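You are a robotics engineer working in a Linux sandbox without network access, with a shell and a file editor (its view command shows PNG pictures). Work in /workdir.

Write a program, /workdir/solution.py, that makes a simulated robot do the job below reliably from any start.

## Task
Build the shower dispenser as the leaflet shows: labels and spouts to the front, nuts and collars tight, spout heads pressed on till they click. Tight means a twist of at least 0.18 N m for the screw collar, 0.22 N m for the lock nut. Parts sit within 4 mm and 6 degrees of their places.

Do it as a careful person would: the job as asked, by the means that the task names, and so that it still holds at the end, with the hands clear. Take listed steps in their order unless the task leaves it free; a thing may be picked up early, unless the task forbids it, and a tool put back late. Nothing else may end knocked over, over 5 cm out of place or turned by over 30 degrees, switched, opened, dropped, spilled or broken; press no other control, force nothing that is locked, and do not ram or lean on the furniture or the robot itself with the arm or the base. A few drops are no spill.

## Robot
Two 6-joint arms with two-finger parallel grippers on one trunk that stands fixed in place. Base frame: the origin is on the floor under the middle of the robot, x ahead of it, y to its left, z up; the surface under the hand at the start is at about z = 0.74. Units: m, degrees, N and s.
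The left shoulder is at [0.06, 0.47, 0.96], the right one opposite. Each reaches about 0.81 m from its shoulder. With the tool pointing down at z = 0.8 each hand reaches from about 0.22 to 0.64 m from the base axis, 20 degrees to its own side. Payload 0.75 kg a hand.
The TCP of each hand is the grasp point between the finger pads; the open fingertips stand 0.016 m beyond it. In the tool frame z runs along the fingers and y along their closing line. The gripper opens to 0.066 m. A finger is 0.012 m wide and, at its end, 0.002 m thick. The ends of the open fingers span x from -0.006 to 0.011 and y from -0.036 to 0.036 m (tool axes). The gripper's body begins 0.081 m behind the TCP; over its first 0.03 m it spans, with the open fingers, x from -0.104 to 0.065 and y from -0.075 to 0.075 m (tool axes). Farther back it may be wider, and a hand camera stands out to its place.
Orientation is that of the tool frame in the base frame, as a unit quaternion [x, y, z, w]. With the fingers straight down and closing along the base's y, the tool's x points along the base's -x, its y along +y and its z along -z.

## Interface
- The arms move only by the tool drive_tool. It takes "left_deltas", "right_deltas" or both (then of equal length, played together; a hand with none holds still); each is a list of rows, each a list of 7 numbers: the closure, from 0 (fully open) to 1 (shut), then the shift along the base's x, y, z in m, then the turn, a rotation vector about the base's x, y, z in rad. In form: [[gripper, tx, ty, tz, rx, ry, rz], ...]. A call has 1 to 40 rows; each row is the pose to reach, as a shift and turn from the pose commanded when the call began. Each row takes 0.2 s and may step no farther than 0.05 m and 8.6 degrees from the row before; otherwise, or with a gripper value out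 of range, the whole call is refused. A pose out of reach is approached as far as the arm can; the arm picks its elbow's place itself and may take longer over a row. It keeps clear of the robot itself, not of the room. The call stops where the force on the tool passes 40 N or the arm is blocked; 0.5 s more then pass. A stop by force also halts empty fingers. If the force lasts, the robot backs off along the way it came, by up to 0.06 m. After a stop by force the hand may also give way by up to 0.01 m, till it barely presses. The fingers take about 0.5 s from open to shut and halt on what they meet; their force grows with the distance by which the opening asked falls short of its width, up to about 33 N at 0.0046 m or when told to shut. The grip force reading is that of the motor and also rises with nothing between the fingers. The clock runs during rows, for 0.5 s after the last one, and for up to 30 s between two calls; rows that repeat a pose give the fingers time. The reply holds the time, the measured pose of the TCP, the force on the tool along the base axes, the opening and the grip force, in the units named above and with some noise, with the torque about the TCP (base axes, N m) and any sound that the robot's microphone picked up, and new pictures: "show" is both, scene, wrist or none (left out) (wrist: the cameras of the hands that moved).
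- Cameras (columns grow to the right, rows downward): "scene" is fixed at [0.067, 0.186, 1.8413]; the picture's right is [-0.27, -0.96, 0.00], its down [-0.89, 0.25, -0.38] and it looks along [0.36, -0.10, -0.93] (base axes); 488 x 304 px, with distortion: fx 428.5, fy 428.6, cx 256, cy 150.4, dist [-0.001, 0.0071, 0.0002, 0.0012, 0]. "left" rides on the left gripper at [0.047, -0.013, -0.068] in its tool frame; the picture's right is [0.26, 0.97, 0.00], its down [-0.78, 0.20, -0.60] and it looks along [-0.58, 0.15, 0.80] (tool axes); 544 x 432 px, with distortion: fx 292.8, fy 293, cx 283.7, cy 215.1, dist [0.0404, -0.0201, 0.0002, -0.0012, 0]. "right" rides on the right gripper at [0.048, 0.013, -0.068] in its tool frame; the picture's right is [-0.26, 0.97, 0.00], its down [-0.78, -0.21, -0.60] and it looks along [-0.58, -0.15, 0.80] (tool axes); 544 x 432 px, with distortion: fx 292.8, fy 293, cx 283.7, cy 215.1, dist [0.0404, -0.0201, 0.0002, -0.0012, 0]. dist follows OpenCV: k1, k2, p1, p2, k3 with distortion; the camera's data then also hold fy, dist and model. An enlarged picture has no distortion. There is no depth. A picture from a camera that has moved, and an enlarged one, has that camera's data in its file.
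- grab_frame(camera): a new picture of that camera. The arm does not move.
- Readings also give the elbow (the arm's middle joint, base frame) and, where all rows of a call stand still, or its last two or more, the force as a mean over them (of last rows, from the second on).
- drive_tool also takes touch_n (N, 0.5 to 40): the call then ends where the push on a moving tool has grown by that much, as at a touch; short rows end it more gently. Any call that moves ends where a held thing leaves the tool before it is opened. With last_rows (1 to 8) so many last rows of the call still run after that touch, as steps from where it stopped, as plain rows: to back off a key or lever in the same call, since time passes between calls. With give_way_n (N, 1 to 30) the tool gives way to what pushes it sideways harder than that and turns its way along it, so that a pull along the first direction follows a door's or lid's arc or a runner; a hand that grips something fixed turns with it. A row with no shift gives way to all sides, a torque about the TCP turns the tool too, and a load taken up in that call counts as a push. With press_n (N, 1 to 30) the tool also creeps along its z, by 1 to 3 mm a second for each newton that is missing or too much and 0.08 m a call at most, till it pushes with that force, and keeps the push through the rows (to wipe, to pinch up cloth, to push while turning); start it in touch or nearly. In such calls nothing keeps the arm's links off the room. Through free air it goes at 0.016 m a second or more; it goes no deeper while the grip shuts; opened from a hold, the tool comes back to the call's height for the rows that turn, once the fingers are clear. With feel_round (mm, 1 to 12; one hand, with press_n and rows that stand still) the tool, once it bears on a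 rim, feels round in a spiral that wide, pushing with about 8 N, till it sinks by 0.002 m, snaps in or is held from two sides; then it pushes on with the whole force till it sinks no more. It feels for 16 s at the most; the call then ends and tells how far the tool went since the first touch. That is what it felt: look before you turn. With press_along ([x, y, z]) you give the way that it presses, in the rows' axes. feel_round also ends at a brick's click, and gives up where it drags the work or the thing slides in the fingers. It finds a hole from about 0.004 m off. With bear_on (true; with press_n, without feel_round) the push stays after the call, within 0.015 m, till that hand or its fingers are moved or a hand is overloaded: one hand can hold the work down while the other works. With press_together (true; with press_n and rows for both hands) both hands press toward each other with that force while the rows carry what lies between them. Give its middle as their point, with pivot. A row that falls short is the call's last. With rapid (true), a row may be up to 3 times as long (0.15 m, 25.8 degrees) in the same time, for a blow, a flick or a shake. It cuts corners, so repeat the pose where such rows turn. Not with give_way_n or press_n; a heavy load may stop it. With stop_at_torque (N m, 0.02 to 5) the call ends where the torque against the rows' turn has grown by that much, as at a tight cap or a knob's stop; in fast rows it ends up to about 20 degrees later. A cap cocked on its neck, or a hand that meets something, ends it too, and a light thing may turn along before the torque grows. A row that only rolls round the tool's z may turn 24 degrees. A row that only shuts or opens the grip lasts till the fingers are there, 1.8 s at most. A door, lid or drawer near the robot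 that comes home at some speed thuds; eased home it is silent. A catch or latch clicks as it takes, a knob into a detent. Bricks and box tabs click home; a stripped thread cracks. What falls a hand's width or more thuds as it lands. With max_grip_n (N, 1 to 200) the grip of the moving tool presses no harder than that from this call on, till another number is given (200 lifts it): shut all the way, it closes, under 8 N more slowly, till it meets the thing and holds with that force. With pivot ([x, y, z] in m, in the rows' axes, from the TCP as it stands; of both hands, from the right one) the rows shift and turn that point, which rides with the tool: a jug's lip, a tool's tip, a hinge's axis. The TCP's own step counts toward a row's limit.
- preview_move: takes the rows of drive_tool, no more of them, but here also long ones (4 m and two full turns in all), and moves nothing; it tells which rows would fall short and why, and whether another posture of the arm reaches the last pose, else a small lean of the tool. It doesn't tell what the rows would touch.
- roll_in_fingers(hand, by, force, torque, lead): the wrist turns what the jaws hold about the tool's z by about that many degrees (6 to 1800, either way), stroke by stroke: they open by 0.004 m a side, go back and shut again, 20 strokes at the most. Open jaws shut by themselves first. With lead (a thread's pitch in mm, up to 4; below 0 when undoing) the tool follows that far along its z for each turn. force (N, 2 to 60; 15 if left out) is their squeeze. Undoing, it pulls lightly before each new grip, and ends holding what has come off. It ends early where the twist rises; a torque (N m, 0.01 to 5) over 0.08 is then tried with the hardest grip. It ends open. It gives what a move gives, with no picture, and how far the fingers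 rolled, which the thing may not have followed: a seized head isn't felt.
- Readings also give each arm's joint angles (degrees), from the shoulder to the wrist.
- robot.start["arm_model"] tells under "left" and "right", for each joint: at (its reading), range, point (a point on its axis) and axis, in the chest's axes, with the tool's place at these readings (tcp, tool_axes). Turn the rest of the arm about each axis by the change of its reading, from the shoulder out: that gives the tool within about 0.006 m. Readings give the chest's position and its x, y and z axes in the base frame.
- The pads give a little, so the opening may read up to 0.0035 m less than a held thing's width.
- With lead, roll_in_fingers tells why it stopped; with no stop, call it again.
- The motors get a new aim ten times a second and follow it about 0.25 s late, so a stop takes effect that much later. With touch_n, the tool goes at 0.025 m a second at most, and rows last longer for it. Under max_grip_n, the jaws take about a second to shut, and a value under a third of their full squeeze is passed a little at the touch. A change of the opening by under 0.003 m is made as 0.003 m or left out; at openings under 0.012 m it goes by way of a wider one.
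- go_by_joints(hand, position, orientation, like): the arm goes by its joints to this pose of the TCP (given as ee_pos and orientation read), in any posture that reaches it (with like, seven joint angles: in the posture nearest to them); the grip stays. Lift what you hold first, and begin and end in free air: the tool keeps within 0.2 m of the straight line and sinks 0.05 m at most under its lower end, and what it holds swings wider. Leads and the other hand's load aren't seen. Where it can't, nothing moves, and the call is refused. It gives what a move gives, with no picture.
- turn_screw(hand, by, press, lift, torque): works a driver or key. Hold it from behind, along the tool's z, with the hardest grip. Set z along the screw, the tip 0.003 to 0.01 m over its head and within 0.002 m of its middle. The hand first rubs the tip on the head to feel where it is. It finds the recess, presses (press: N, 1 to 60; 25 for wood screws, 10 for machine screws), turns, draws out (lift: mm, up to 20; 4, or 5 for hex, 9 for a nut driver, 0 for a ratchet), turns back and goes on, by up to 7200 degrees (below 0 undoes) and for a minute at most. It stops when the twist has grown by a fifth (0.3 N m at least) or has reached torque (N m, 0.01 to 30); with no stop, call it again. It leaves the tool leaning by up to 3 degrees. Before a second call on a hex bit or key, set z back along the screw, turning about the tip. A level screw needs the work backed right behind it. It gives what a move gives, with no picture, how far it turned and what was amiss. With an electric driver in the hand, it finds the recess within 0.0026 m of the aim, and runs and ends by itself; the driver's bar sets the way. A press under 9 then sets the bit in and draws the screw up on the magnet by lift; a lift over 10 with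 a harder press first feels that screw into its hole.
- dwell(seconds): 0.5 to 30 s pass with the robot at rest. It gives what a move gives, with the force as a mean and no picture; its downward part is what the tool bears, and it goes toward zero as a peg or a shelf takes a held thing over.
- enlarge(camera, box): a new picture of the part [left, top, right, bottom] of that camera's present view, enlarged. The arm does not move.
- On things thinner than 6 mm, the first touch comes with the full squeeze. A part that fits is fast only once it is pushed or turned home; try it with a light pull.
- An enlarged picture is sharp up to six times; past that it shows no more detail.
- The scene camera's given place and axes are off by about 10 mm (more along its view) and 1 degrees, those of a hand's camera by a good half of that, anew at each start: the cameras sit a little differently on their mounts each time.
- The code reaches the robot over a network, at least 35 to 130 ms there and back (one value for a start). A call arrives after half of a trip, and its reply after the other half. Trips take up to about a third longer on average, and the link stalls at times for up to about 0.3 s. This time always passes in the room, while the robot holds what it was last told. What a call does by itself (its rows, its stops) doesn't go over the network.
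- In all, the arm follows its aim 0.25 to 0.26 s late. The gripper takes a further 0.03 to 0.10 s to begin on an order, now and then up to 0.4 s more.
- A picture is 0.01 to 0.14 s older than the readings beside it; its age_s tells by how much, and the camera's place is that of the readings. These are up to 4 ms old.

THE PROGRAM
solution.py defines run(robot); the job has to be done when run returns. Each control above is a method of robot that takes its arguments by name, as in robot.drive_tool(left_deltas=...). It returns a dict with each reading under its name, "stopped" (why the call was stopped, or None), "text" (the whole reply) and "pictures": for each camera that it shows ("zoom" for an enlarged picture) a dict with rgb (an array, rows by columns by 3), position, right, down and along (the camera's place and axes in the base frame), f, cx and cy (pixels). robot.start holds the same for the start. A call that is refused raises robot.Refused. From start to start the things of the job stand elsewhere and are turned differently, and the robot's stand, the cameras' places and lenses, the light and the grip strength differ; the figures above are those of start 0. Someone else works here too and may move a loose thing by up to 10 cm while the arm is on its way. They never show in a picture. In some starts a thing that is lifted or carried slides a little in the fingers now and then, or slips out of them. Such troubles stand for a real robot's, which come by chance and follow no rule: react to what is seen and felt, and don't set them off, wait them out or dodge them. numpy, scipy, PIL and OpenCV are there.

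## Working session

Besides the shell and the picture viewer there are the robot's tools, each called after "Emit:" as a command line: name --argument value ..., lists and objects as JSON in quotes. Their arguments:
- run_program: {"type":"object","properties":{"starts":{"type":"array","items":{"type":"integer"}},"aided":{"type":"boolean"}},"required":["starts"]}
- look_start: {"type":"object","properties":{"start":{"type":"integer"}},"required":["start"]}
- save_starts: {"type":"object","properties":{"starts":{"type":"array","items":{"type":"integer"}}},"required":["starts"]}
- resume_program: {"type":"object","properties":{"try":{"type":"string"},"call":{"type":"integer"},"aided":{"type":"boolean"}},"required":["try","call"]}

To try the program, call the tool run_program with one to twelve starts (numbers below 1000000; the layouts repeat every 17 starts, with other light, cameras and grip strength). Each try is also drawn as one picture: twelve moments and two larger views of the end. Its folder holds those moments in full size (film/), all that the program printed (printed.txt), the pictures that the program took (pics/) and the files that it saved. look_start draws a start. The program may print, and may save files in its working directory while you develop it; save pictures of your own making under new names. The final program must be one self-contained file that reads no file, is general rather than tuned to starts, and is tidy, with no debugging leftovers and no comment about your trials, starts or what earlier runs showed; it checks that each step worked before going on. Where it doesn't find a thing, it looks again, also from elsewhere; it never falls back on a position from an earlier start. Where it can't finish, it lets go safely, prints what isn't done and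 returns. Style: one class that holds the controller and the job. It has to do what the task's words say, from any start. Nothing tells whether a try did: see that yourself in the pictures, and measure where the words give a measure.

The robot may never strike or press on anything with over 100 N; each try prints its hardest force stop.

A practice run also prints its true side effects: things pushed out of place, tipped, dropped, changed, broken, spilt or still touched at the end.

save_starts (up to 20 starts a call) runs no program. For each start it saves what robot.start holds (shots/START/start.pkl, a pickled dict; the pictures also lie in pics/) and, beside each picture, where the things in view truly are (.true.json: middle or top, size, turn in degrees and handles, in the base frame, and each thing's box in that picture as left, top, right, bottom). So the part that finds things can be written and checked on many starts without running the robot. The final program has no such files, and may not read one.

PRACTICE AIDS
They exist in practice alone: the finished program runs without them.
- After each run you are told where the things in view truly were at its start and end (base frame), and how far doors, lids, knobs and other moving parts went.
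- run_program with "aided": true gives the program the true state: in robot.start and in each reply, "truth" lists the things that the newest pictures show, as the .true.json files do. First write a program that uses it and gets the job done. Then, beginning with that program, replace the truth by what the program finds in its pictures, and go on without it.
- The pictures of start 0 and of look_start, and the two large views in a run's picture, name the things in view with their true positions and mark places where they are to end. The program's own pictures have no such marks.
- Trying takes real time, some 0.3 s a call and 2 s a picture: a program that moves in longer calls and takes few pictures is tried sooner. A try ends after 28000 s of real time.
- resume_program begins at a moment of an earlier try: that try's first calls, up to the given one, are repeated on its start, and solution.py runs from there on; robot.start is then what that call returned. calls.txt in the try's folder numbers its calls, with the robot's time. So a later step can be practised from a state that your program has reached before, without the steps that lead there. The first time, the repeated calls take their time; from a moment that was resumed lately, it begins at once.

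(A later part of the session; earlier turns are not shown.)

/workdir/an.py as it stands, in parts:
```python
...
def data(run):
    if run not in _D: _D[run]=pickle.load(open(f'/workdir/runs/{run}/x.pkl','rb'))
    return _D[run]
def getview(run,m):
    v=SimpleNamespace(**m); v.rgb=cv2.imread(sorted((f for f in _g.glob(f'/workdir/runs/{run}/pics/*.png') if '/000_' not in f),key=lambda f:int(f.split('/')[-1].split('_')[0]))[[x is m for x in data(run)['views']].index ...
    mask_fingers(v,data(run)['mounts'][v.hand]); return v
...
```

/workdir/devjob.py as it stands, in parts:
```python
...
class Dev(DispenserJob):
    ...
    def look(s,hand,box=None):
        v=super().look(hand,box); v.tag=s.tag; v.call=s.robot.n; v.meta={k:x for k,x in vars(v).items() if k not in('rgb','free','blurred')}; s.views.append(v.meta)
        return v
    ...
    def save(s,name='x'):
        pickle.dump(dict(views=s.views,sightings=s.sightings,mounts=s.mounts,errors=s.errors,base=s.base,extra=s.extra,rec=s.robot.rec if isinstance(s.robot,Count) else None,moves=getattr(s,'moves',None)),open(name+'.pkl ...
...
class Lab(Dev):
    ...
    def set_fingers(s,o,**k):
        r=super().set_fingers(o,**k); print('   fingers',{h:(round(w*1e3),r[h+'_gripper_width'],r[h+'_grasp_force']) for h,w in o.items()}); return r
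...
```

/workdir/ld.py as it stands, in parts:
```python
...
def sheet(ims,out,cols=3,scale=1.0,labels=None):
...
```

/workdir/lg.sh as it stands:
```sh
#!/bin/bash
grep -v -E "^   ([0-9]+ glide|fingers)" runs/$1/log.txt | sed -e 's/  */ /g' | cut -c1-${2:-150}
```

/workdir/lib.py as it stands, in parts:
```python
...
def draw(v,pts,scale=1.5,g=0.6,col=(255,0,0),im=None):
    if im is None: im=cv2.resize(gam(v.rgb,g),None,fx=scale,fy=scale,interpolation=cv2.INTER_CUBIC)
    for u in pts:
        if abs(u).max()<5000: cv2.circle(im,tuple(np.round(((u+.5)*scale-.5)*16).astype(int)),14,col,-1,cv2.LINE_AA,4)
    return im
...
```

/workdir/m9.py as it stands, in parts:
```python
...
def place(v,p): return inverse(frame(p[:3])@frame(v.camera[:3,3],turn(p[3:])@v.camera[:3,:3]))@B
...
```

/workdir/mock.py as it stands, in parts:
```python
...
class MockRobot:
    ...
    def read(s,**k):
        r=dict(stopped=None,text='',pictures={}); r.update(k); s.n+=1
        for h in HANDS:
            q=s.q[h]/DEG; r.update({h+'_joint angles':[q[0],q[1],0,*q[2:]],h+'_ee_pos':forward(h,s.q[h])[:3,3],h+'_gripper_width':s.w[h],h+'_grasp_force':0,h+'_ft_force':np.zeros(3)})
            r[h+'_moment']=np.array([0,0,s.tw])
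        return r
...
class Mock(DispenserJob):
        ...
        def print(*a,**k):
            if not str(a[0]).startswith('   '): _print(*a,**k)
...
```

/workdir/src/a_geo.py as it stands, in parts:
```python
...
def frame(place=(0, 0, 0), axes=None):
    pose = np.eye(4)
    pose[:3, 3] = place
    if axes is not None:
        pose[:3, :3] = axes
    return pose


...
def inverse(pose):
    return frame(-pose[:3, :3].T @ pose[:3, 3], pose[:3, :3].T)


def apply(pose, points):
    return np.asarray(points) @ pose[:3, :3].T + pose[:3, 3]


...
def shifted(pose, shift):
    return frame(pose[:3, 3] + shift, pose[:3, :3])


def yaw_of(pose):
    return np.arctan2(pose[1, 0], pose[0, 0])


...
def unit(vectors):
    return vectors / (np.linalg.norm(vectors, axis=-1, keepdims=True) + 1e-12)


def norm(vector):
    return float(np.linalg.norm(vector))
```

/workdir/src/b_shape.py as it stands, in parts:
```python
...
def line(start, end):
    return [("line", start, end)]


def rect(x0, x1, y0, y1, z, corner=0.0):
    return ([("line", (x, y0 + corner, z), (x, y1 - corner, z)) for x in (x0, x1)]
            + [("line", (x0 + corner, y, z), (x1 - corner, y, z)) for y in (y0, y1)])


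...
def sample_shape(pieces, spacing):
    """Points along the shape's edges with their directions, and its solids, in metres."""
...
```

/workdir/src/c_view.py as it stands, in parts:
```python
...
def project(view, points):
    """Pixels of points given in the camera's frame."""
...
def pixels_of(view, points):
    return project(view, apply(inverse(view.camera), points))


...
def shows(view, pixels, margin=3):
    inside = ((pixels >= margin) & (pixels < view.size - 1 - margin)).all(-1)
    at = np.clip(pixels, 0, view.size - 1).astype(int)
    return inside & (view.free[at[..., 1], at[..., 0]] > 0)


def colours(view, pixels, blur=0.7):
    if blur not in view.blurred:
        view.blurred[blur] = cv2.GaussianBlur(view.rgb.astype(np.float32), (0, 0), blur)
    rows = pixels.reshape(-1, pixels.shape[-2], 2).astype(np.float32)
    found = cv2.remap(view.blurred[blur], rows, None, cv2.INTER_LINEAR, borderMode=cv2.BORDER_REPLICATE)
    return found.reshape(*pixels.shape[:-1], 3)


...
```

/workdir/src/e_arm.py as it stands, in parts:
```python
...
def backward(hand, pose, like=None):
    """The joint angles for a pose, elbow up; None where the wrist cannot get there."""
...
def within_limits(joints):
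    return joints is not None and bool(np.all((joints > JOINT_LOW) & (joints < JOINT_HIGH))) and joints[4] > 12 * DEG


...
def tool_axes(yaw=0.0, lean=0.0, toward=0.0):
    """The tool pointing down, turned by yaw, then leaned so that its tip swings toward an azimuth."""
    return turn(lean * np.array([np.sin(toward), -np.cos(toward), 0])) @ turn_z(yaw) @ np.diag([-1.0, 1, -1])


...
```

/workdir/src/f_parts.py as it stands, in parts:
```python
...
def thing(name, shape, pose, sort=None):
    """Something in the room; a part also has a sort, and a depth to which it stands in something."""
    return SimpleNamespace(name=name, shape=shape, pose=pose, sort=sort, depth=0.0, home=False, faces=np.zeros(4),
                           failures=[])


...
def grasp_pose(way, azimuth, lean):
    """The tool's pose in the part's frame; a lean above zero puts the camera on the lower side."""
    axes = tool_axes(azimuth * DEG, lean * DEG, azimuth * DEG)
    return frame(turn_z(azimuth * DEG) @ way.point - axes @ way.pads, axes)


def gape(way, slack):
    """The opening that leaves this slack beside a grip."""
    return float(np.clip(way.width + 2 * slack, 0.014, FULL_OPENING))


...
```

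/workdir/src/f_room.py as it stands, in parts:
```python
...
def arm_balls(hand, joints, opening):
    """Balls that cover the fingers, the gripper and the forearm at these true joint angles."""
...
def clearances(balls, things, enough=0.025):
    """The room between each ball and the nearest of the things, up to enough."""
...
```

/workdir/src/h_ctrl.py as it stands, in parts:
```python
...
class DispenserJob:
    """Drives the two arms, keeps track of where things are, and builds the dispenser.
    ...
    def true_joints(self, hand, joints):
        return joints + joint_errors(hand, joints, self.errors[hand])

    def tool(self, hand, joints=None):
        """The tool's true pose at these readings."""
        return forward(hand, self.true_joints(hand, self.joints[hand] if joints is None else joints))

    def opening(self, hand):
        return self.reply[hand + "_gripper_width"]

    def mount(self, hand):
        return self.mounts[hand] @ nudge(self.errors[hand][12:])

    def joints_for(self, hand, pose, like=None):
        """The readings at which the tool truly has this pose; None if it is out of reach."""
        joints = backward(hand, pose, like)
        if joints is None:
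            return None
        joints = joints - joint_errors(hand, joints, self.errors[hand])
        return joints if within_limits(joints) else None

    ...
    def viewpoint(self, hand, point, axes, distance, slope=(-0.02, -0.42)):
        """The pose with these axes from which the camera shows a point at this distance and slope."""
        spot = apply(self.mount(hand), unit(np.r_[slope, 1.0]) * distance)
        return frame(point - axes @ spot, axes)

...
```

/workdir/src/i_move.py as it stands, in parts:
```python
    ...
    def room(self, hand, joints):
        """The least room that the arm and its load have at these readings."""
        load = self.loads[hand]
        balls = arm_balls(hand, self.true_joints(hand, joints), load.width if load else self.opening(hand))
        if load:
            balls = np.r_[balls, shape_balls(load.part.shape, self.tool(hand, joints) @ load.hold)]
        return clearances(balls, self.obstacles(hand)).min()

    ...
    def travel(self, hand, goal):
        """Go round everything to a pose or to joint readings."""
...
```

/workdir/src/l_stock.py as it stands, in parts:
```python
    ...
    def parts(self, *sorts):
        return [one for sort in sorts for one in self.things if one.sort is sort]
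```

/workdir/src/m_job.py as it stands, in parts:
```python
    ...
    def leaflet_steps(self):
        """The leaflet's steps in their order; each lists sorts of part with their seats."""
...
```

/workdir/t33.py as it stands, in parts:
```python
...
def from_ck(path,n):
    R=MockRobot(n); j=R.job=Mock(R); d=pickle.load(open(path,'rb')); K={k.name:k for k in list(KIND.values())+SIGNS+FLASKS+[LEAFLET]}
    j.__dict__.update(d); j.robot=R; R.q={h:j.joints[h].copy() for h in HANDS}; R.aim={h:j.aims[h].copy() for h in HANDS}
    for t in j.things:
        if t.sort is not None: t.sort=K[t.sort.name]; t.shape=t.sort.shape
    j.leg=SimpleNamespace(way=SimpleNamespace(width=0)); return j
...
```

```bash
cd /workdir && cat t33.py mock.py; for s in 104 106; do echo == $s; ./lg.sh 032_start$s 170 | tail -32; ls runs/032_start$s/*.ck | tail -3; done
```

```text
exec(open('/workdir/mock.py').read().split("if __name__")[0])
def from_ck(path,n):
    R=MockRobot(n); j=R.job=Mock(R); d=pickle.load(open(path,'rb')); K={k.name:k for k in list(KIND.values())+SIGNS+FLASKS+[LEAFLET]}
    j.__dict__.update(d); j.robot=R; R.q={h:j.joints[h].copy() for h in HANDS}; R.aim={h:j.aims[h].copy() for h in HANDS}
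    for t in j.things:
        if t.sort is not None: t.sort=K[t.sort.name]; t.shape=t.sort.shape
    j.leg=SimpleNamespace(way=SimpleNamespace(width=0)); return j
if __name__=='__main__':
    j=from_ck(_g.glob('runs/030_start0/s01*')[0],0); st=list(j.steps())[1]
    part,leg=j.next_leg(j.parts(GRID),st[1],None); j.leg=leg; print(legstr(leg)); j.pick(part,leg); h=leg.hand
    pose = leg.place.pose @ frame(axes=turn_z((leg.end_azimuth - leg.azimuth) * DEG))
    goal=j.joints_for(h,j.tool_for(h,pose,leg.place.depth+HOVER)); print(f3(j.joints[h]/DEG),f3(goal/DEG),j.room(h,j.joints[h]),j.room(h,goal))
    for H in np.arange(.8,1.16,.04):
        a,b=j.lifted(h,j.joints[h],H),j.lifted(h,goal,H)
        if a is None or b is None: print(H,a,b); continue
        P=[j.stretch(h,*p) for p in ((j.joints[h],a),(a,b),(b,goal))]
        print(round(H,2),[None if p is None else round(min(j.room(h,q) for q in p)*1e3) for p in P])
exec(open('/workdir/devjob.py').read())
class MockRobot:
    class Refused(Exception): pass
    def __init__(s,n):
        s.start=pickle.load(open(f'/workdir/shots/{n%17}/start.pkl','rb')); s.q={h:read_joints(s.start,h) for h in HANDS}; s.aim={h:s.q[h]-slackness(h,s.q[h])[0] for h in HANDS}; s.w={h:.066 for h in HANDS}; s.t=0; s.n=0; s.job=None; s.tw=0; s.np=0
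    def read(s,**k):
        r=dict(stopped=None,text='',pictures={}); r.update(k); s.n+=1
        for h in HANDS:
            q=s.q[h]/DEG; r.update({h+'_joint angles':[q[0],q[1],0,*q[2:]],h+'_ee_pos':forward(h,s.q[h])[:3,3],h+'_gripper_width':s.w[h],h+'_grasp_force':0,h+'_ft_force':np.zeros(3)})
            r[h+'_moment']=np.array([0,0,s.tw])
        return r
    def grab_frame(s,camera): s.np+=1; return s.read(pictures={camera:s.start['pictures'][camera]})
    def drive_tool(s,**k):
        x={}
        for h in HANDS:
            R=k.get(h+'_deltas')
            if R is None: continue
            assert len(R)<=40; P=last=forward(h,s.aim[h]); s.t+=.5+.2*len(R)
            for r in R:
                Q=frame(P[:3,3]+r[1:4],turn(r[4:])@P[:3,:3]); g=gap(last,Q); assert norm(g[:3])<.05 and norm(g[3:])<8.6*DEG,g; last=Q
                a=backward(h,Q,s.aim[h]); s.aim[h]=s.aim[h] if a is None else a
                sag,play=slackness(h,s.q[h]); s.q[h]=np.clip(s.q[h],s.aim[h]+sag-play,s.aim[h]+sag+play)
            s.w[h]=max(.066*(1-R[-1][0]),s.job.leg.way.width-.001 if R[-1][0]==1 else 0)
        if 'stop_at_torque' in k:
            s.job.k=getattr(s.job,'k',0)+1
            if s.job.k%4==0: x['stopped']='torque'; s.tw=.7
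        if s.job.pressing: x['heard']='snap'
        return s.read(**x)
class Mock(DispenserJob):
    pressing=False
    def fit_thing(s,views,one,spread,about=None,guesses=60): return SimpleNamespace(share=1,pose=one.pose)
    def read_label(s,f,V): return True
    def press_on(s,*a): s.pressing=True; super().press_on(*a); s.pressing=False
    def carry(s,l):
        p=l.part; s.leg=l; s.robot.tw=0; print(p.name.split()[-1],legstr(l)+(f' s{l.span}' if p.sort.thread else ''),end=' | ',flush=True); super().carry(l)
    def recover(s,l): raise ValueError('recover')
def mock(n,things=None):
    R=MockRobot(n); j=R.job=Mock(R); j.unknown=[]; K={k.name:k for k in list(KIND.values())+SIGNS+FLASKS+[LEAFLET]}
    j.things=things or pickle.load(open(f'/workdir/v/things{n}.pkl','rb')); T={t['name']:t for t in truth(n)}
    for t in j.things:
        t.faces=np.ones(4); t.failures=[]
        if t.sort is not None: t.sort=K[t.name]; t.shape=t.sort.shape; t.depth=t.sort.depth
        if 'flask' in t.name: t.pose=flat(*t.pose[:2,3],(T[t.name]['yaw']+90)*DEG)
        if t.name=='base': j.base=t.pose
        t.shape={'base':BASE,'table':TABLE_TOP,'platform':PLATFORM}.get(t.name,t.shape)
    j.things=[t for t in j.things if t.name!='rack']
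    if 1:
      for shape, sorts in ((SIGN_RACK, SIGNS), (PUMP_RACK, [PUMP]), (YOKE_RESTS, [YOKE])):
        places = np.array([part.pose[:2, 3] for part in j.parts(*sorts)])
        along = np.linalg.svd(places - places.mean(0))[2][0] if len(places) > 1 else j.parts(*sorts)[0].pose[:2, 1]
        j.things.append(thing("rack", shape, flat(*places.mean(0), np.arctan2(-along[0], along[1]))))
    j.leg=SimpleNamespace(way=SimpleNamespace(width=0)); j.swing({h:j.park_joints(h) for h in HANDS}); return j
if __name__=='__main__':
    import traceback,io
    for n in eval(sys.argv[1]):
        j=mock(n); t0=time.time(); print('\nstart',n); _print=print
        def print(*a,**k):
            if not str(a[0]).startswith('   '): _print(*a,**k)
        try:
            for st in j.leaflet_steps(): j.do_step(st)
        except Exception: _print(traceback.format_exc()[-900:])
        print=_print; print('\n cpu',round(time.time()-t0),'sim',round(j.robot.t),'calls',j.robot.n,'pics',j.robot.np)
== 104
 label body wash flask [ 0. -0.5 -6.36 -0.95] True
== MARK c00 116 real 369 cpu 61 sim 244
CARRY drip pan l g2 lean10 az90>270 c0.8 span to [-80.1 0. 6. ]
 fit#1 drip pan rest share 0.68 n232 [-0.5 0.76 -0.43 -0. -0.04 -0.13]
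 fit#2 drip pan rest share 0.67 n148 [-0.28 1.15 -0.01 -0.02 -0.07 0.19]
 fit#3 drip pan rest share 0.04 n158 [ 0.85 -0.21 -0.05 -0.01 0. -0.07]
Starting over: the drip pan is not where it was.
 cand drip pan ['0.27/0.62', '0.14/0.50', '0.00/0.24'] [278.93 366.4 739.53] -3 0
== MARK c01 131 real 390 cpu 64 sim 269
CARRY drip pan l g2 lean-12 az270>90 c0.8 span to [-80.1 0. 6. ]
 fit#4 drip pan rest share 0.72 n187 [ 0.03 -1.1 -0.46 0.01 -0.05 -0.2 ]
 fit#5 drip pan rest share 0.90 n100 [ 0.08 0.99 0.13 0. -0. 0.07]
 fit#6 drip pan rest share 0.85 n93 [ 0.07 -0.4 0.48 -0. -0. -0.08]
 fit#7 drip pan held share 0.69 n35 [ 0.02 0.65 -0.02 0.02 0.29 -0.26]
 fit#8 drip pan held share 0.68 n35 [ 0.42 0.55 -0.59 0.02 1.5 -0.37]
 fit#9 drip pan held share 0.66 n35 [ 0. 0.09 0.26 -0.01 0.18 0.04]
 fit#10 drip pan held share 0.66 n35 [-0. 0.09 0.27 0. 0.44 0.05]
 fit#11 drip pan rest share 0.93 n90 [ 0.53 0. -0.48 -0.01 0. 0.35]
 RESULT drip pan [ -0.53 -0. -0.48 0. 0. -179.65]
Traceback (most recent call last):
 File "solution.py", line 5, in run
 try: j.build(); print('DONE',j.robot.n,round(time.time()-j.t0))
 ~~~~~~~^^
 File "SRC", line 1859, in build
 self.do_step(step)
 ~~~~~~~~~~~~^^^^^^
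 File "SRC", line 1812, in do_step
 leg = self.next_leg(step, part)
 File "SRC", line 1805, in next_leg
 raise RuntimeError("no grasp is found")
RuntimeError: no grasp is found

runs/032_start104/c00_116.ck
runs/032_start104/c01_131.ck
== 106
 fit#45 conditioner flask rest share 0.56 n180 [ 0.15 0.69 -0.32 0.03 0.07 -0.55]
 fit#46 conditioner flask rest share 0.59 n182 [ 0.18 0.2 -0.09 0.12 0.08 -0.05]
 fit#47 conditioner flask held share 0.59 n146 [ 0.02 -0.41 0.16 0.04 -0. 0.22]
 fit#48 conditioner flask held share 0.59 n146 [-0.01 -0.42 0.24 0.04 -0.02 0.3 ]
 fit#49 conditioner flask held share 0.62 n147 [-0.15 -0.12 0.18 0.03 0.03 0.5 ]
 fit#50 conditioner flask held share 0.62 n146 [-0.19 -0.14 0.24 0. -0.01 0.72]
 fit#51 conditioner flask rest share 0.57 n149 [ 0.17 0.71 -0.42 -0.05 -0.01 -0.25]
 RESULT conditioner flask [ 0.17 0.71 -0.42 0. 0. -0.25]
 label conditioner flask [ 0. 0. -3.73 -6.09] False
== MARK c07 273 real 573 cpu 86 sim 478
CARRY shampoo flask l g26 lean0 az240>240 c1.4 span to [ 0. 72. 6.]
 fit#52 shampoo flask rest share 0.69 n184 [ 0.17 -0.02 0.36 -0.02 0.07 -0.5 ]
 fit#53 shampoo flask rest share 0.69 n182 [ 0.15 0.05 0.18 -0.15 0.16 0.11]
 fit#54 shampoo flask held share 0.70 n137 [-0.33 -0.37 0.25 -0.03 -0.29 0.03]
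 fit#55 shampoo flask held share 0.71 n137 [-0.41 -0.39 0.44 -0.02 -0.34 0.1 ]
 fit#56 shampoo flask held share 0.74 n137 [ 0.04 -0.01 0.01 0.01 0.06 0.05]
 fit#57 shampoo flask held share 0.73 n137 [ 0.05 -0. 0.02 0.01 0.07 0.07]
 fit#58 shampoo flask rest share 0.72 n168 [ 0.55 -0.07 0.54 -0.09 0.12 0.44]
 RESULT shampoo flask [ 0.55 -0.07 0.54 0. 0. 0.44]
Traceback (most recent call last):
 File "solution.py", line 5, in run
 try: j.build(); print('DONE',j.robot.n,round(time.time()-j.t0))
 ~~~~~~~^^
 File "SRC", line 1859, in build
 self.do_step(step)
 ~~~~~~~~~~~~^^^^^^
 File "SRC", line 1812, in do_step
 leg = self.next_leg(step, part)
 File "SRC", line 1805, in next_leg
 raise RuntimeError("no grasp is found")
RuntimeError: no grasp is found

runs/032_start106/c05_220.ck
runs/032_start106/c06_245.ck
runs/032_start106/c07_273.ck
```

```bash
cd /workdir && cat > t40.py <<'EOF'
exec(open('/workdir/t33.py').read().split("if __name__=='__main__':\n    j=from")[0])
def why(j,part,place,slack=NARROW_SLACK):
    near=[one for one in j.things if one is not part]
    for hand in HANDS:
      for way in part.sort.grips:
        for az in way.azimuths:
            out=[]
            for lean in way.leans:
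                pose=place.pose@grasp_pose(way,az,lean); s=''
                for shift in ((place.depth + HOVER) * UP, 0, -0.03 * pose[:3, 2], -STAND_OFF * pose[:3, 2]):
                    q=backward(hand,shifted(pose,shift))
                    if q is None: s='far'; break
                    if not within_limits(q): s='lim%d'%(1+np.argmax((q<JOINT_LOW)|(q>JOINT_HIGH))); break
                    if q[2]<25*DEG: s='str'; break
                    B=arm_balls(hand,q,gape(way,slack)); r=[(clearances(B,[o]).min(),o.name) for o in near+[thing('self',part.shape,place.pose)]]
                    if min(r)[0]<0: s=min(r)[1].split()[-1][:5]+'%d'%(min(r)[0]*1e3); break
                out.append(f'{lean}:{s or "OK"}')
            print(hand[0],round(way.width*1e3),az,' '.join(out))
if __name__=='__main__':
  for ck,k in (('runs/032_start104/c01_131.ck',GRID),('runs/032_start106/c07_273.ck',YOKE)):
    j=from_ck(ck,0); p=j.parts(k)[0]; print(p.name,f3(p.pose[:3,3]),yaw_of(p.pose)/DEG,'base',f3(j.base[:2,3]),yaw_of(j.base)/DEG); why(j,p,p)
    seat=[s for st in j.leaflet_steps() for kk,s in st if kk is k][0]; print('seat'); why(j,p,seat)
    print([(t.name,f3(t.pose[:2,3]).tolist()) for t in j.things])
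EOF
python3 t40.py
```

```text
drip grid [0.2  0.35 0.74] 0.24937791809709298 base [0.44 0.04] 0.7880035035302753
l 4 90 -40:platf-18 -25:platf-7 -12:platf-3 0:platf-3 10:platf-3 20:platf-4 30:platf-7 40:platf-10 50:platf-22 60:lim6 70:lim6
l 4 270 -40:platf-14 -25:platf-6 -12:platf-3 0:platf-3 10:platf-3 20:platf-4 30:platf-8 40:lim6 50:lim6 60:platf-36 70:platf-51
r 4 90 -40:far -25:far -12:far 0:far 10:far 20:far 30:far 40:far 50:far 60:far 70:far
r 4 270 -40:far -25:far -12:far 0:far 10:far 20:far 30:far 40:far 50:far 60:far 70:far
seat
l 4 90 -40:OK -25:OK -12:OK 0:OK 10:OK 20:far 30:far 40:far 50:far 60:far 70:far
l 4 270 -40:far -25:lim2 -12:OK 0:OK 10:OK 20:OK 30:OK 40:OK 50:base-3 60:base-1 70:base-11
r 4 90 -40:far -25:far -12:far 0:OK 10:OK 20:OK 30:OK 40:OK 50:base-3 60:base-1 70:base-11
r 4 270 -40:OK -25:OK -12:OK 0:OK 10:far 20:far 30:far 40:far 50:far 60:far 70:far
[('table', [0.0, 0.0]), ('platform', [0.0, 0.0]), ('base', [0.44, 0.04]), ('leaflet', [0.57, -0.08]), ('shampoo flask', [0.51, 0.14]), ('conditioner flask', [0.48, 0.22]), ('body wash flask', [0.5, 0.51]), ('pump insert', [0.47, -0.27]), ('pump insert', [0.48, -0.21]), ('pump insert', [0.48, -0.15]), ('locking yoke', [0.26, 0.02]), ('drip grid', [0.2, 0.35]), ('shampoo sign', [0.36, 0.26]), ('conditioner sign', [0.35, 0.4]), ('body wash sign', [0.36, 0.33]), ('spout head', [0.38, -0.15]), ('spout head', [0.31, -0.18]), ('spout head', [0.44, -0.42]), ('lock nut', [0.24, -0.3]), ('lock nut', [0.24, -0.24]), ('screw collar', [0.38, -0.2]), ('screw collar', [0.39, -0.27]), ('screw collar', [0.45, -0.36]), ('rack', [0.36, 0.33]), ('rack', [0.48, -0.21]), ('rack', [0.26, 0.02]), ('drip pan', [0.28, 0.37])]
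locking yoke [0.24 0.16 0.75] -7.889655794194337 base [0.44 0.13] -0.22610810862977868
l 48 90 -40:platf-5 -25:platf0 -12:platf-3 0:platf-1 10:platf-4 20:platf-9 30:platf-6 40:platf-16 50:platf-26 60:platf-27 70:platf-28
l 48 270 -40:platf-20 -25:platf-4 -12:platf-6 0:platf-1 10:platf-2 20:platf-5 30:platf-1 40:platf-5 50:platf-5 60:lim6 70:lim6
r 48 90 -40:far -25:far -12:far 0:far 10:far 20:platf-9 30:platf-6 40:platf-16 50:lim1 60:platf-27 70:platf-28
r 48 270 -40:platf-20 -25:platf-4 -12:lim2 0:far 10:far 20:far 30:far 40:far 50:far 60:far 70:far
seat
l 48 90 -40:base-1 -25:OK -12:OK 0:OK 10:OK 20:OK 30:str 40:far 50:far 60:far 70:far
l 48 270 -40:far -25:far -12:OK 0:OK 10:OK 20:OK 30:OK 40:OK 50:OK 60:self-14 70:self-7
r 48 90 -40:far -25:far -12:far 0:far 10:far 20:far 30:far 40:far 50:OK 60:self-14 70:flask-11
r 48 270 -40:str -25:far -12:far 0:far 10:far 20:far 30:far 40:far 50:far 60:far 70:far
[('table', [0.0, 0.0]), ('platform', [0.0, 0.0]), ('base', [0.44, 0.13]), ('leaflet', [0.62, 0.18]), ('shampoo flask', [0.51, 0.26]), ('conditioner flask', [0.44, 0.13]), ('body wash flask', [0.44, 0.06]), ('pump insert', [0.53, -0.27]), ('pump insert', [0.53, -0.21]), ('pump insert', [0.53, -0.15]), ('locking yoke', [0.24, 0.16]), ('drip pan', [0.36, 0.13]), ('drip grid', [0.36, 0.13]), ('shampoo sign', [0.4, 0.2]), ('conditioner sign', [0.4, 0.13]), ('body wash sign', [0.4, 0.06]), ('spout head', [0.34, -0.29]), ('spout head', [0.41, -0.04]), ('spout head', [0.24, -0.11]), ('lock nut', [0.21, -0.16]), ('lock nut', [0.21, -0.05]), ('screw collar', [0.38, -0.14]), ('screw collar', [0.46, -0.19]), ('screw collar', [0.45, -0.09]), ('rack', [0.38, 0.42]), ('rack', [0.53, -0.21]), ('rack', [0.24, 0.16])]
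```

```bash
cd /workdir && ls runs/032_start106 | grep -v -E "^fit|\.ck" ; ls runs/032_start106/film; ls v | head -80
```

```text
calls.txt
film
film.png
log.txt
pics
printed.txt
solution.py
x.pkl
00_0s.png
01_26s.png
02_43s.png
03_73s.png
04_101s.png
05_123s.png
06_160s.png
07_217s.png
08_286s.png
09_355s.png
10_417s.png
11_512s.png
a.png
b.png
m1.txt
mon.txt
s0_left.png
s0_right.png
s0_scene.png
s10_left.png
s10_right.png
s10_scene.png
s11_left.png
s11_right.png
s11_scene.png
s12_left.png
s12_right.png
s12_scene.png
s13_left.png
s13_right.png
s13_scene.png
s14_left.png
s14_right.png
s14_scene.png
s15_left.png
s15_right.png
s15_scene.png
s16_left.png
s16_right.png
s16_scene.png
s1_left.png
s1_right.png
s1_scene.png
s2_left.png
s2_right.png
s2_scene.png
s3_left.png
s3_right.png
s3_scene.png
s4_left.png
s4_right.png
s4_scene.png
s5_left.png
s5_right.png
s5_scene.png
s6_left.png
s6_right.png
s6_scene.png
s7_left.png
s7_right.png
s7_scene.png
s8_left.png
s8_right.png
s8_scene.png
s9_left.png
s9_right.png
s9_scene.png
things18.pkl
things20.pkl
things24.pkl
things26.pkl
things29.pkl
things31.pkl
things32.pkl
things33.pkl
```

View /workdir/runs/032_start106/film.png

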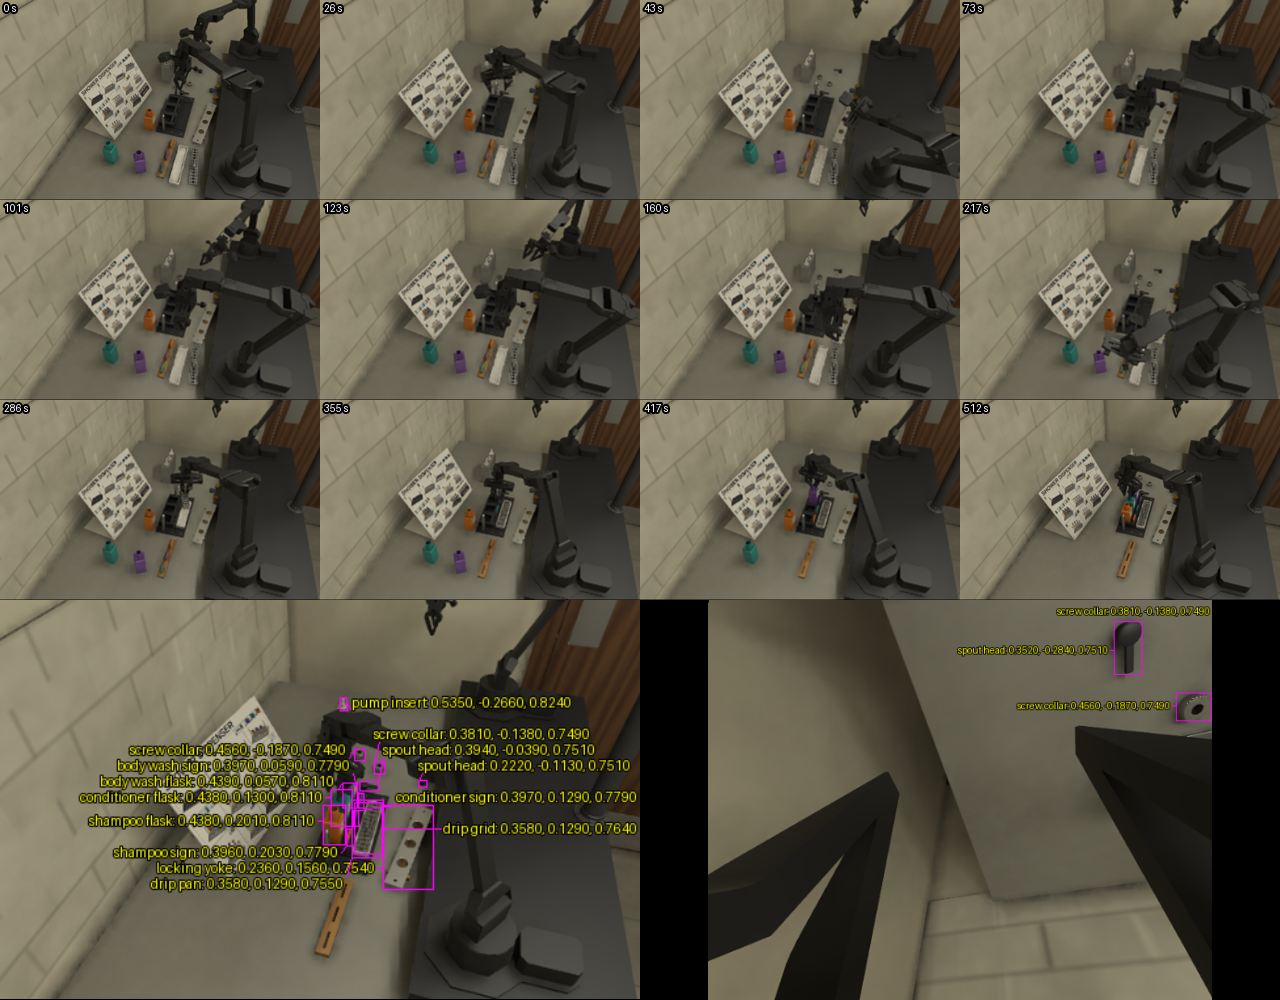

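```bash
cd /workdir && cat > t41.py <<'EOF'
exec(open('/workdir/an.py').read().split("if __name__")[0])
run='032_start106'; D=data(run); j=DispenserJob.__new__(DispenserJob); j.errors=D['errors']; j.mounts=D['mounts']; j.whites={}
S=sample_shape(line((170,-600,93),(170,600,93))+line((170,-600,30),(170,600,30))+line((170,-600,0),(170,600,0)),8); L=[]
for i,m in enumerate(D['views'][:75]):
    cam=j.tool(m['hand'],m['joints'])@j.mount(m['hand']); v=SimpleNamespace(**m); v.camera=cam; v.free=np.ones((432,544),np.uint8)
    P=S.points+TABLE*UP; px=pixels_of(v,P); ok=shows(v,px)&(apply(inverse(cam),P)[:,2]>0)
    if ok.sum()>60:
        v=getview(run,m); v.camera=cam; im=draw(v,px[ok],1,.45); cv2.putText(im,f'{i} {f3(cam[:3,3])}',(5,20),0,.6,(255,255,0),2); L.append(im)
print(len(L)); sheet(L[:9],'v/a.png',3,.85)
EOF
python3 t41.py
```

```text
29
```

View /workdir/v/a.png

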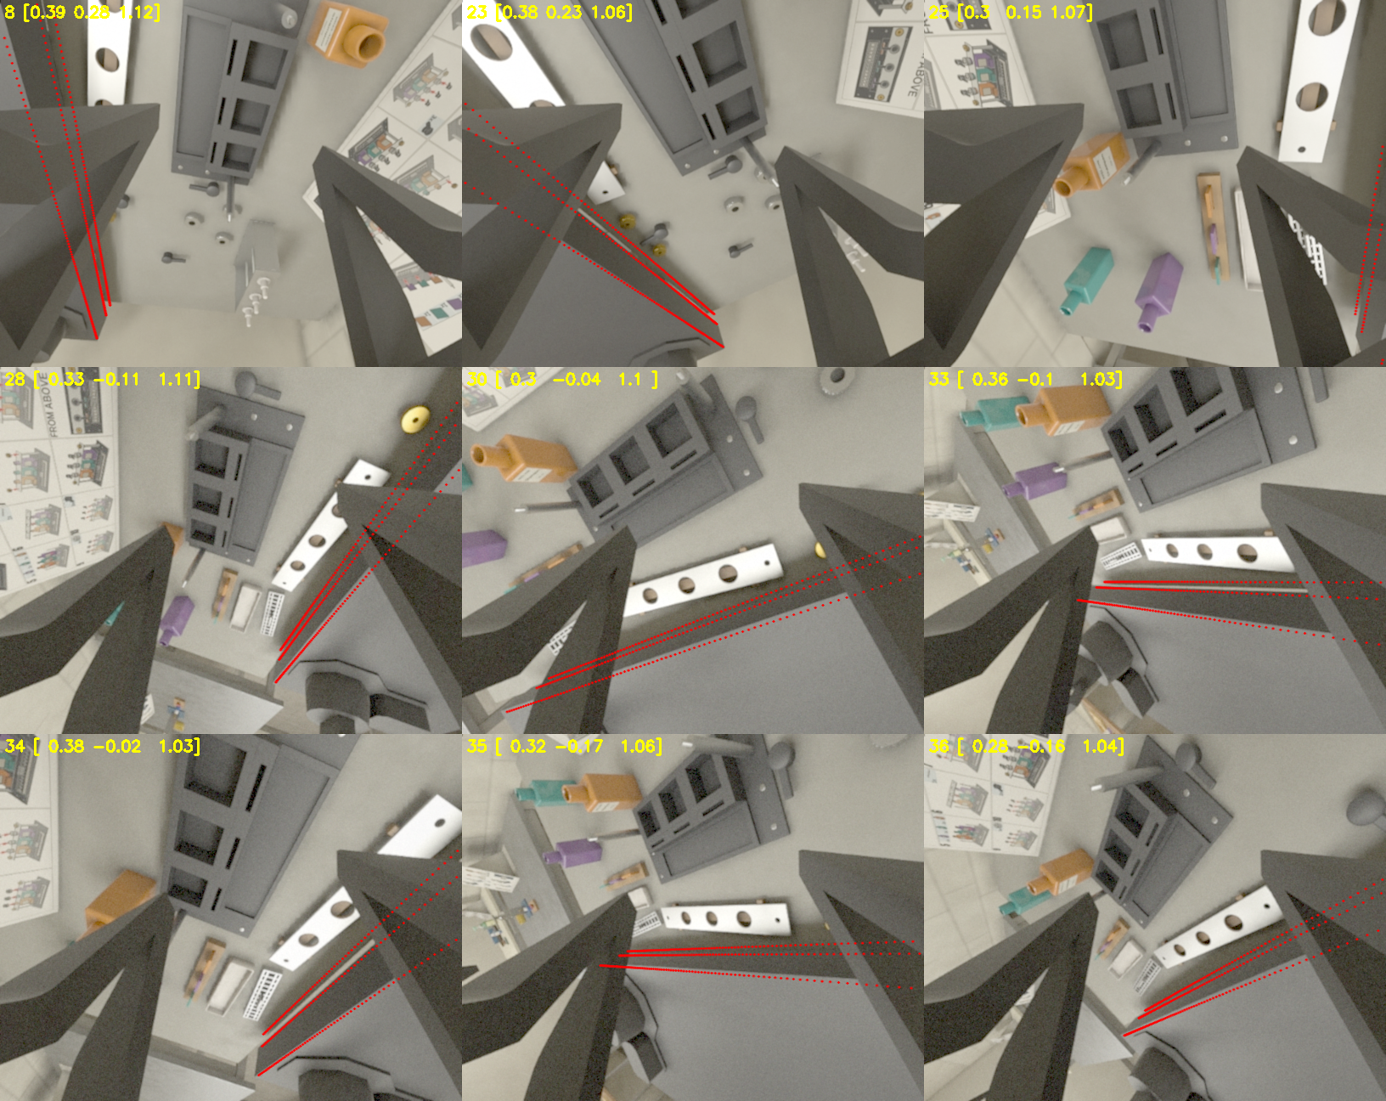

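```bash
cd /workdir && cat > t41.py <<'EOF'
exec(open('/workdir/an.py').read().split("if __name__")[0])
for run in ('032_start106','032_start104','032_start101'):
  D=data(run); j=DispenserJob.__new__(DispenserJob); j.errors=D['errors']; j.mounts=D['mounts']; j.whites={}; V=[]
  S=sample_shape(line((170,-500,93),(170,500,93)),8)
  for i,m in enumerate(D['views'][6:60]):
    cam=j.tool(m['hand'],m['joints'])@j.mount(m['hand']); v=SimpleNamespace(**m); v.camera=cam; v.free=np.ones((432,544),np.uint8)
    P=S.points+TABLE*UP; px=pixels_of(v,P); ok=shows(v,px)&(apply(inverse(cam),P)[:,2]>0)
    if ok.sum()>25 and cam[0,3]>.2:
        v=getview(run,m); v.camera=cam; V.append(v)
  ys=np.arange(-.45,.45,.01); best=[]
  for x in np.arange(150,180,1.):
    for z in np.arange(10,110,1.):
        P=np.c_[ys*0+x*MM,ys,ys*0+TABLE+z*MM]; sc=0
        for v in V:
            px=pixels_of(v,P); ok=shows(v,px,6)&(apply(inverse(v.camera),P)[:,2]>0.02)
            if ok.sum()<5: continue
            n=unit(np.gradient(px,axis=0)[:,::-1]*(1,-1))[ok]; a,b=(colours(v,(px[ok]+s*n)[None]).mean() for s in (-1.2,1.2)); sc+=abs(a-b)/(a+b+5)*ok.sum()
        best.append((round(sc,1),x,z))
  best.sort(reverse=True); print(run,len(V),[b for b in best if b[2]>60][:3],[b for b in best if b[2]<60][:3])
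EOF
python3 t41.py; python3 - <<'EOF'
import cv2,numpy as np
a=cv2.imread('/workdir/start0/pics/000_scene.png'); 
import glob
print(glob.glob('/workdir/runs/032_start106/film/*')[:2], cv2.imread('/workdir/runs/032_start106/film/05_123s.png').shape)
EOF
```

```text
032_start106 16 [(np.float64(170.9), np.float64(177.0), np.float64(95.0)), (np.float64(169.8), np.float64(178.0), np.float64(96.0)), (np.float64(167.2), np.float64(176.0), np.float64(93.0))] [(np.float64(106.5), np.float64(178.0), np.float64(36.0)), (np.float64(105.5), np.float64(177.0), np.float64(35.0)), (np.float64(104.3), np.float64(179.0), np.float64(37.0))]
032_start104 12 [(np.float64(61.9), np.float64(170.0), np.float64(89.0)), (np.float64(61.2), np.float64(169.0), np.float64(88.0)), (np.float64(61.2), np.float64(169.0), np.float64(87.0))] [(np.float64(52.5), np.float64(169.0), np.float64(19.0)), (np.float64(51.1), np.float64(169.0), np.float64(20.0)), (np.float64(50.8), np.float64(169.0), np.float64(18.0))]
032_start101 13 [(np.float64(94.4), np.float64(173.0), np.float64(92.0)), (np.float64(94.2), np.float64(172.0), np.float64(91.0)), (np.float64(93.4), np.float64(171.0), np.float64(90.0))] [(np.float64(96.8), np.float64(170.0), np.float64(27.0)), (np.float64(96.3), np.float64(169.0), np.float64(26.0)), (np.float64(95.9), np.float64(170.0), np.float64(28.0))]
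['/workdir/runs/032_start106/film/09_355s.png', '/workdir/runs/032_start106/film/00_0s.png'] (400, 640, 3)
```

```bash
cd /workdir && ls runs/032_start106/*.ck && cat > solution.py <<'EOF'
exec(open('/workdir/devjob.py').read())
import traceback,glob
def run(robot):
    j=Lab(robot,glob.glob('/workdir/runs/032_start106/c00_*.ck')[0])
    try:
        j.unknown=[]
        for yaw,w in ((0,.066),(90,.066),(90,.02),(180,.02)):
            P=frame((.33,.1,.97),tool_axes(yaw*DEG-60*DEG*0)); q=j.joints_for('left',P)
            if q is None: print('no',yaw); continue
            j.travel('left',q); j.set_fingers({'left':w}); c=apply(j.tool('left'),(0,0,-.07))
            best=None
            for t in range(6000):
                az=np.pi/2+j.random.normal()*.1
                M=j.viewpoint('right',c,tool_axes(az+j.random.normal()*.2,j.random.uniform(50,100)*DEG,az),j.random.uniform(.27,.33),(0,-.45)); q=j.joints_for('right',M)
                if q is None or q[2]<30*DEG: continue
                e=norm(unit(c-(M@j.mount('right'))[:3,3])-(0,1,0))
                if best is not None and e>best[0] or j.room('right',q)<.02: continue
                best=(e,q)
            print(best[0]); j.travel('right',best[1]); v=j.look('right'); j.extra[len(j.extra)]=(j.tool('left'),j.opening('left'),j.true_joints('left',j.joints['left']))
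    except Exception: print(traceback.format_exc())
    finally: j.save()
EOF
```

```text
runs/032_start106/c00_117.ck
runs/032_start106/c01_140.ck
runs/032_start106/c02_163.ck
runs/032_start106/c03_182.ck
runs/032_start106/c04_200.ck
runs/032_start106/c05_220.ck
runs/032_start106/c06_245.ck
runs/032_start106/c07_273.ck
```

Emit:
resume_program --try "032_start106" --call 117

```text
start 106: the program ran to its end; ended at 255 s after 17 calls; force stops 0; side effects: none; picture: runs/033_start106/film.png
truly, at the start (base frame, m): shampoo flask middle [0.513, 0.26, 0.805], turned -91.0 degrees; shampoo sign middle [0.371, 0.35, 0.761], turned -92.0 degrees; pump insert middle [0.535, -0.146, 0.824], turned -90.0 degrees; conditioner flask middle [0.623, 0.495, 0.805], turned 82.0 degrees; conditioner sign middle [0.377, 0.49, 0.761], turned -92.0 degrees; pump insert middle [0.535, -0.206, 0.824], turned -90.0 degrees; body wash flask middle [0.477, 0.505, 0.805], turned 119.0 degrees; body wash sign middle [0.374, 0.42, 0.761], turned -92.0 degrees; pump insert middle [0.535, -0.266, 0.824], turned -90.0 degrees; locking yoke middle [0.236, 0.156, 0.754], turned -98.0 degrees; drip pan middle [0.313, 0.44, 0.749], turned -90.0 degrees; drip grid middle [0.245, 0.427, 0.754], turned -82.0 degrees; screw collar middle [0.455, -0.094, 0.749], turned -88.0 degrees; spout head middle [0.394, -0.039, 0.751], turned -92.0 degrees; screw collar middle [0.456, -0.187, 0.749], turned 6.0 degrees; spout head middle [0.222, -0.113, 0.751], turned -84.0 degrees
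truly, at the end (base frame, m): shampoo flask middle [0.513, 0.26, 0.805], turned -91.0 degrees; shampoo sign middle [0.371, 0.35, 0.761], turned -92.0 degrees; pump insert middle [0.535, -0.146, 0.824], turned -90.0 degrees; conditioner flask middle [0.623, 0.495, 0.805], turned 82.0 degrees; conditioner sign middle [0.377, 0.49, 0.761], turned -92.0 degrees; pump insert middle [0.535, -0.206, 0.824], turned -90.0 degrees; body wash flask middle [0.477, 0.505, 0.805], turned 119.0 degrees; body wash sign middle [0.374, 0.42, 0.761], turned -92.0 degrees; pump insert middle [0.535, -0.266, 0.824], turned -90.0 degrees; locking yoke middle [0.236, 0.156, 0.754], turned -98.0 degrees; drip pan middle [0.313, 0.44, 0.749], turned -90.0 degrees; drip grid middle [0.245, 0.427, 0.754], turned -82.0 degrees; screw collar middle [0.455, -0.094, 0.749], turned -88.0 degrees; spout head middle [0.394, -0.039, 0.751], turned -92.0 degrees; screw collar middle [0.456, -0.187, 0.749], turned 6.0 degrees; spout head middle [0.222, -0.113, 0.751], turned -84.0 degrees
```

```bash
cd /workdir && cat runs/033_start106/log.txt | head -20; cat > t42.py <<'EOF'
exec(open('/workdir/an.py').read().split("if __name__")[0])
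run='033_start106'; D=data(run); L=[]
for m,(T,w,q) in zip(D['views'],D['extra'].values()):
    v=getview(run,m); im=cv2.resize(gam(v.rgb,.4),None,fx=2.5,fy=2.5,interpolation=cv2.INTER_CUBIC)
    for b in arm_balls('left',q,w)[:-8]:
        if b[3]>.009:
            c=apply(inverse(v.camera),b[:3]); u=(project(v,c)+.5)*2.5-.5; cv2.circle(im,tuple(u.astype(int)),int(2.5*293*b[3]/c[2]),(255,0,0),1)
    S=sample_shape(rect(-20,20,-75,75,-81)+rect(-20,20,-75,75,-111),3); im=draw(v,pixels_of(v,apply(T,S.points)),2.5,col=(0,255,0),im=im)
    c=(pixels_of(v,apply(T,(0,0,-.07)))*2.5).astype(int); c=np.clip(c,(380,330),(1360-380,1080-330)); L.append(im[c[1]-330:c[1]+330,c[0]-380:c[0]+380][::-1,::-1].copy())
sheet(L,'v/a.png',2,1)
EOF
python3 t42.py
```

```text
   fingers {'left': (66, 0.066, 0.1)}
0.0019218879624151829
   fingers {'left': (66, 0.066, 0.0)}
0.004270001608427369
   fingers {'left': (20, 0.0195, 0.0)}
0.0027441659557393013
   fingers {'left': (20, 0.0195, 0.1)}
0.002641760982753398
```

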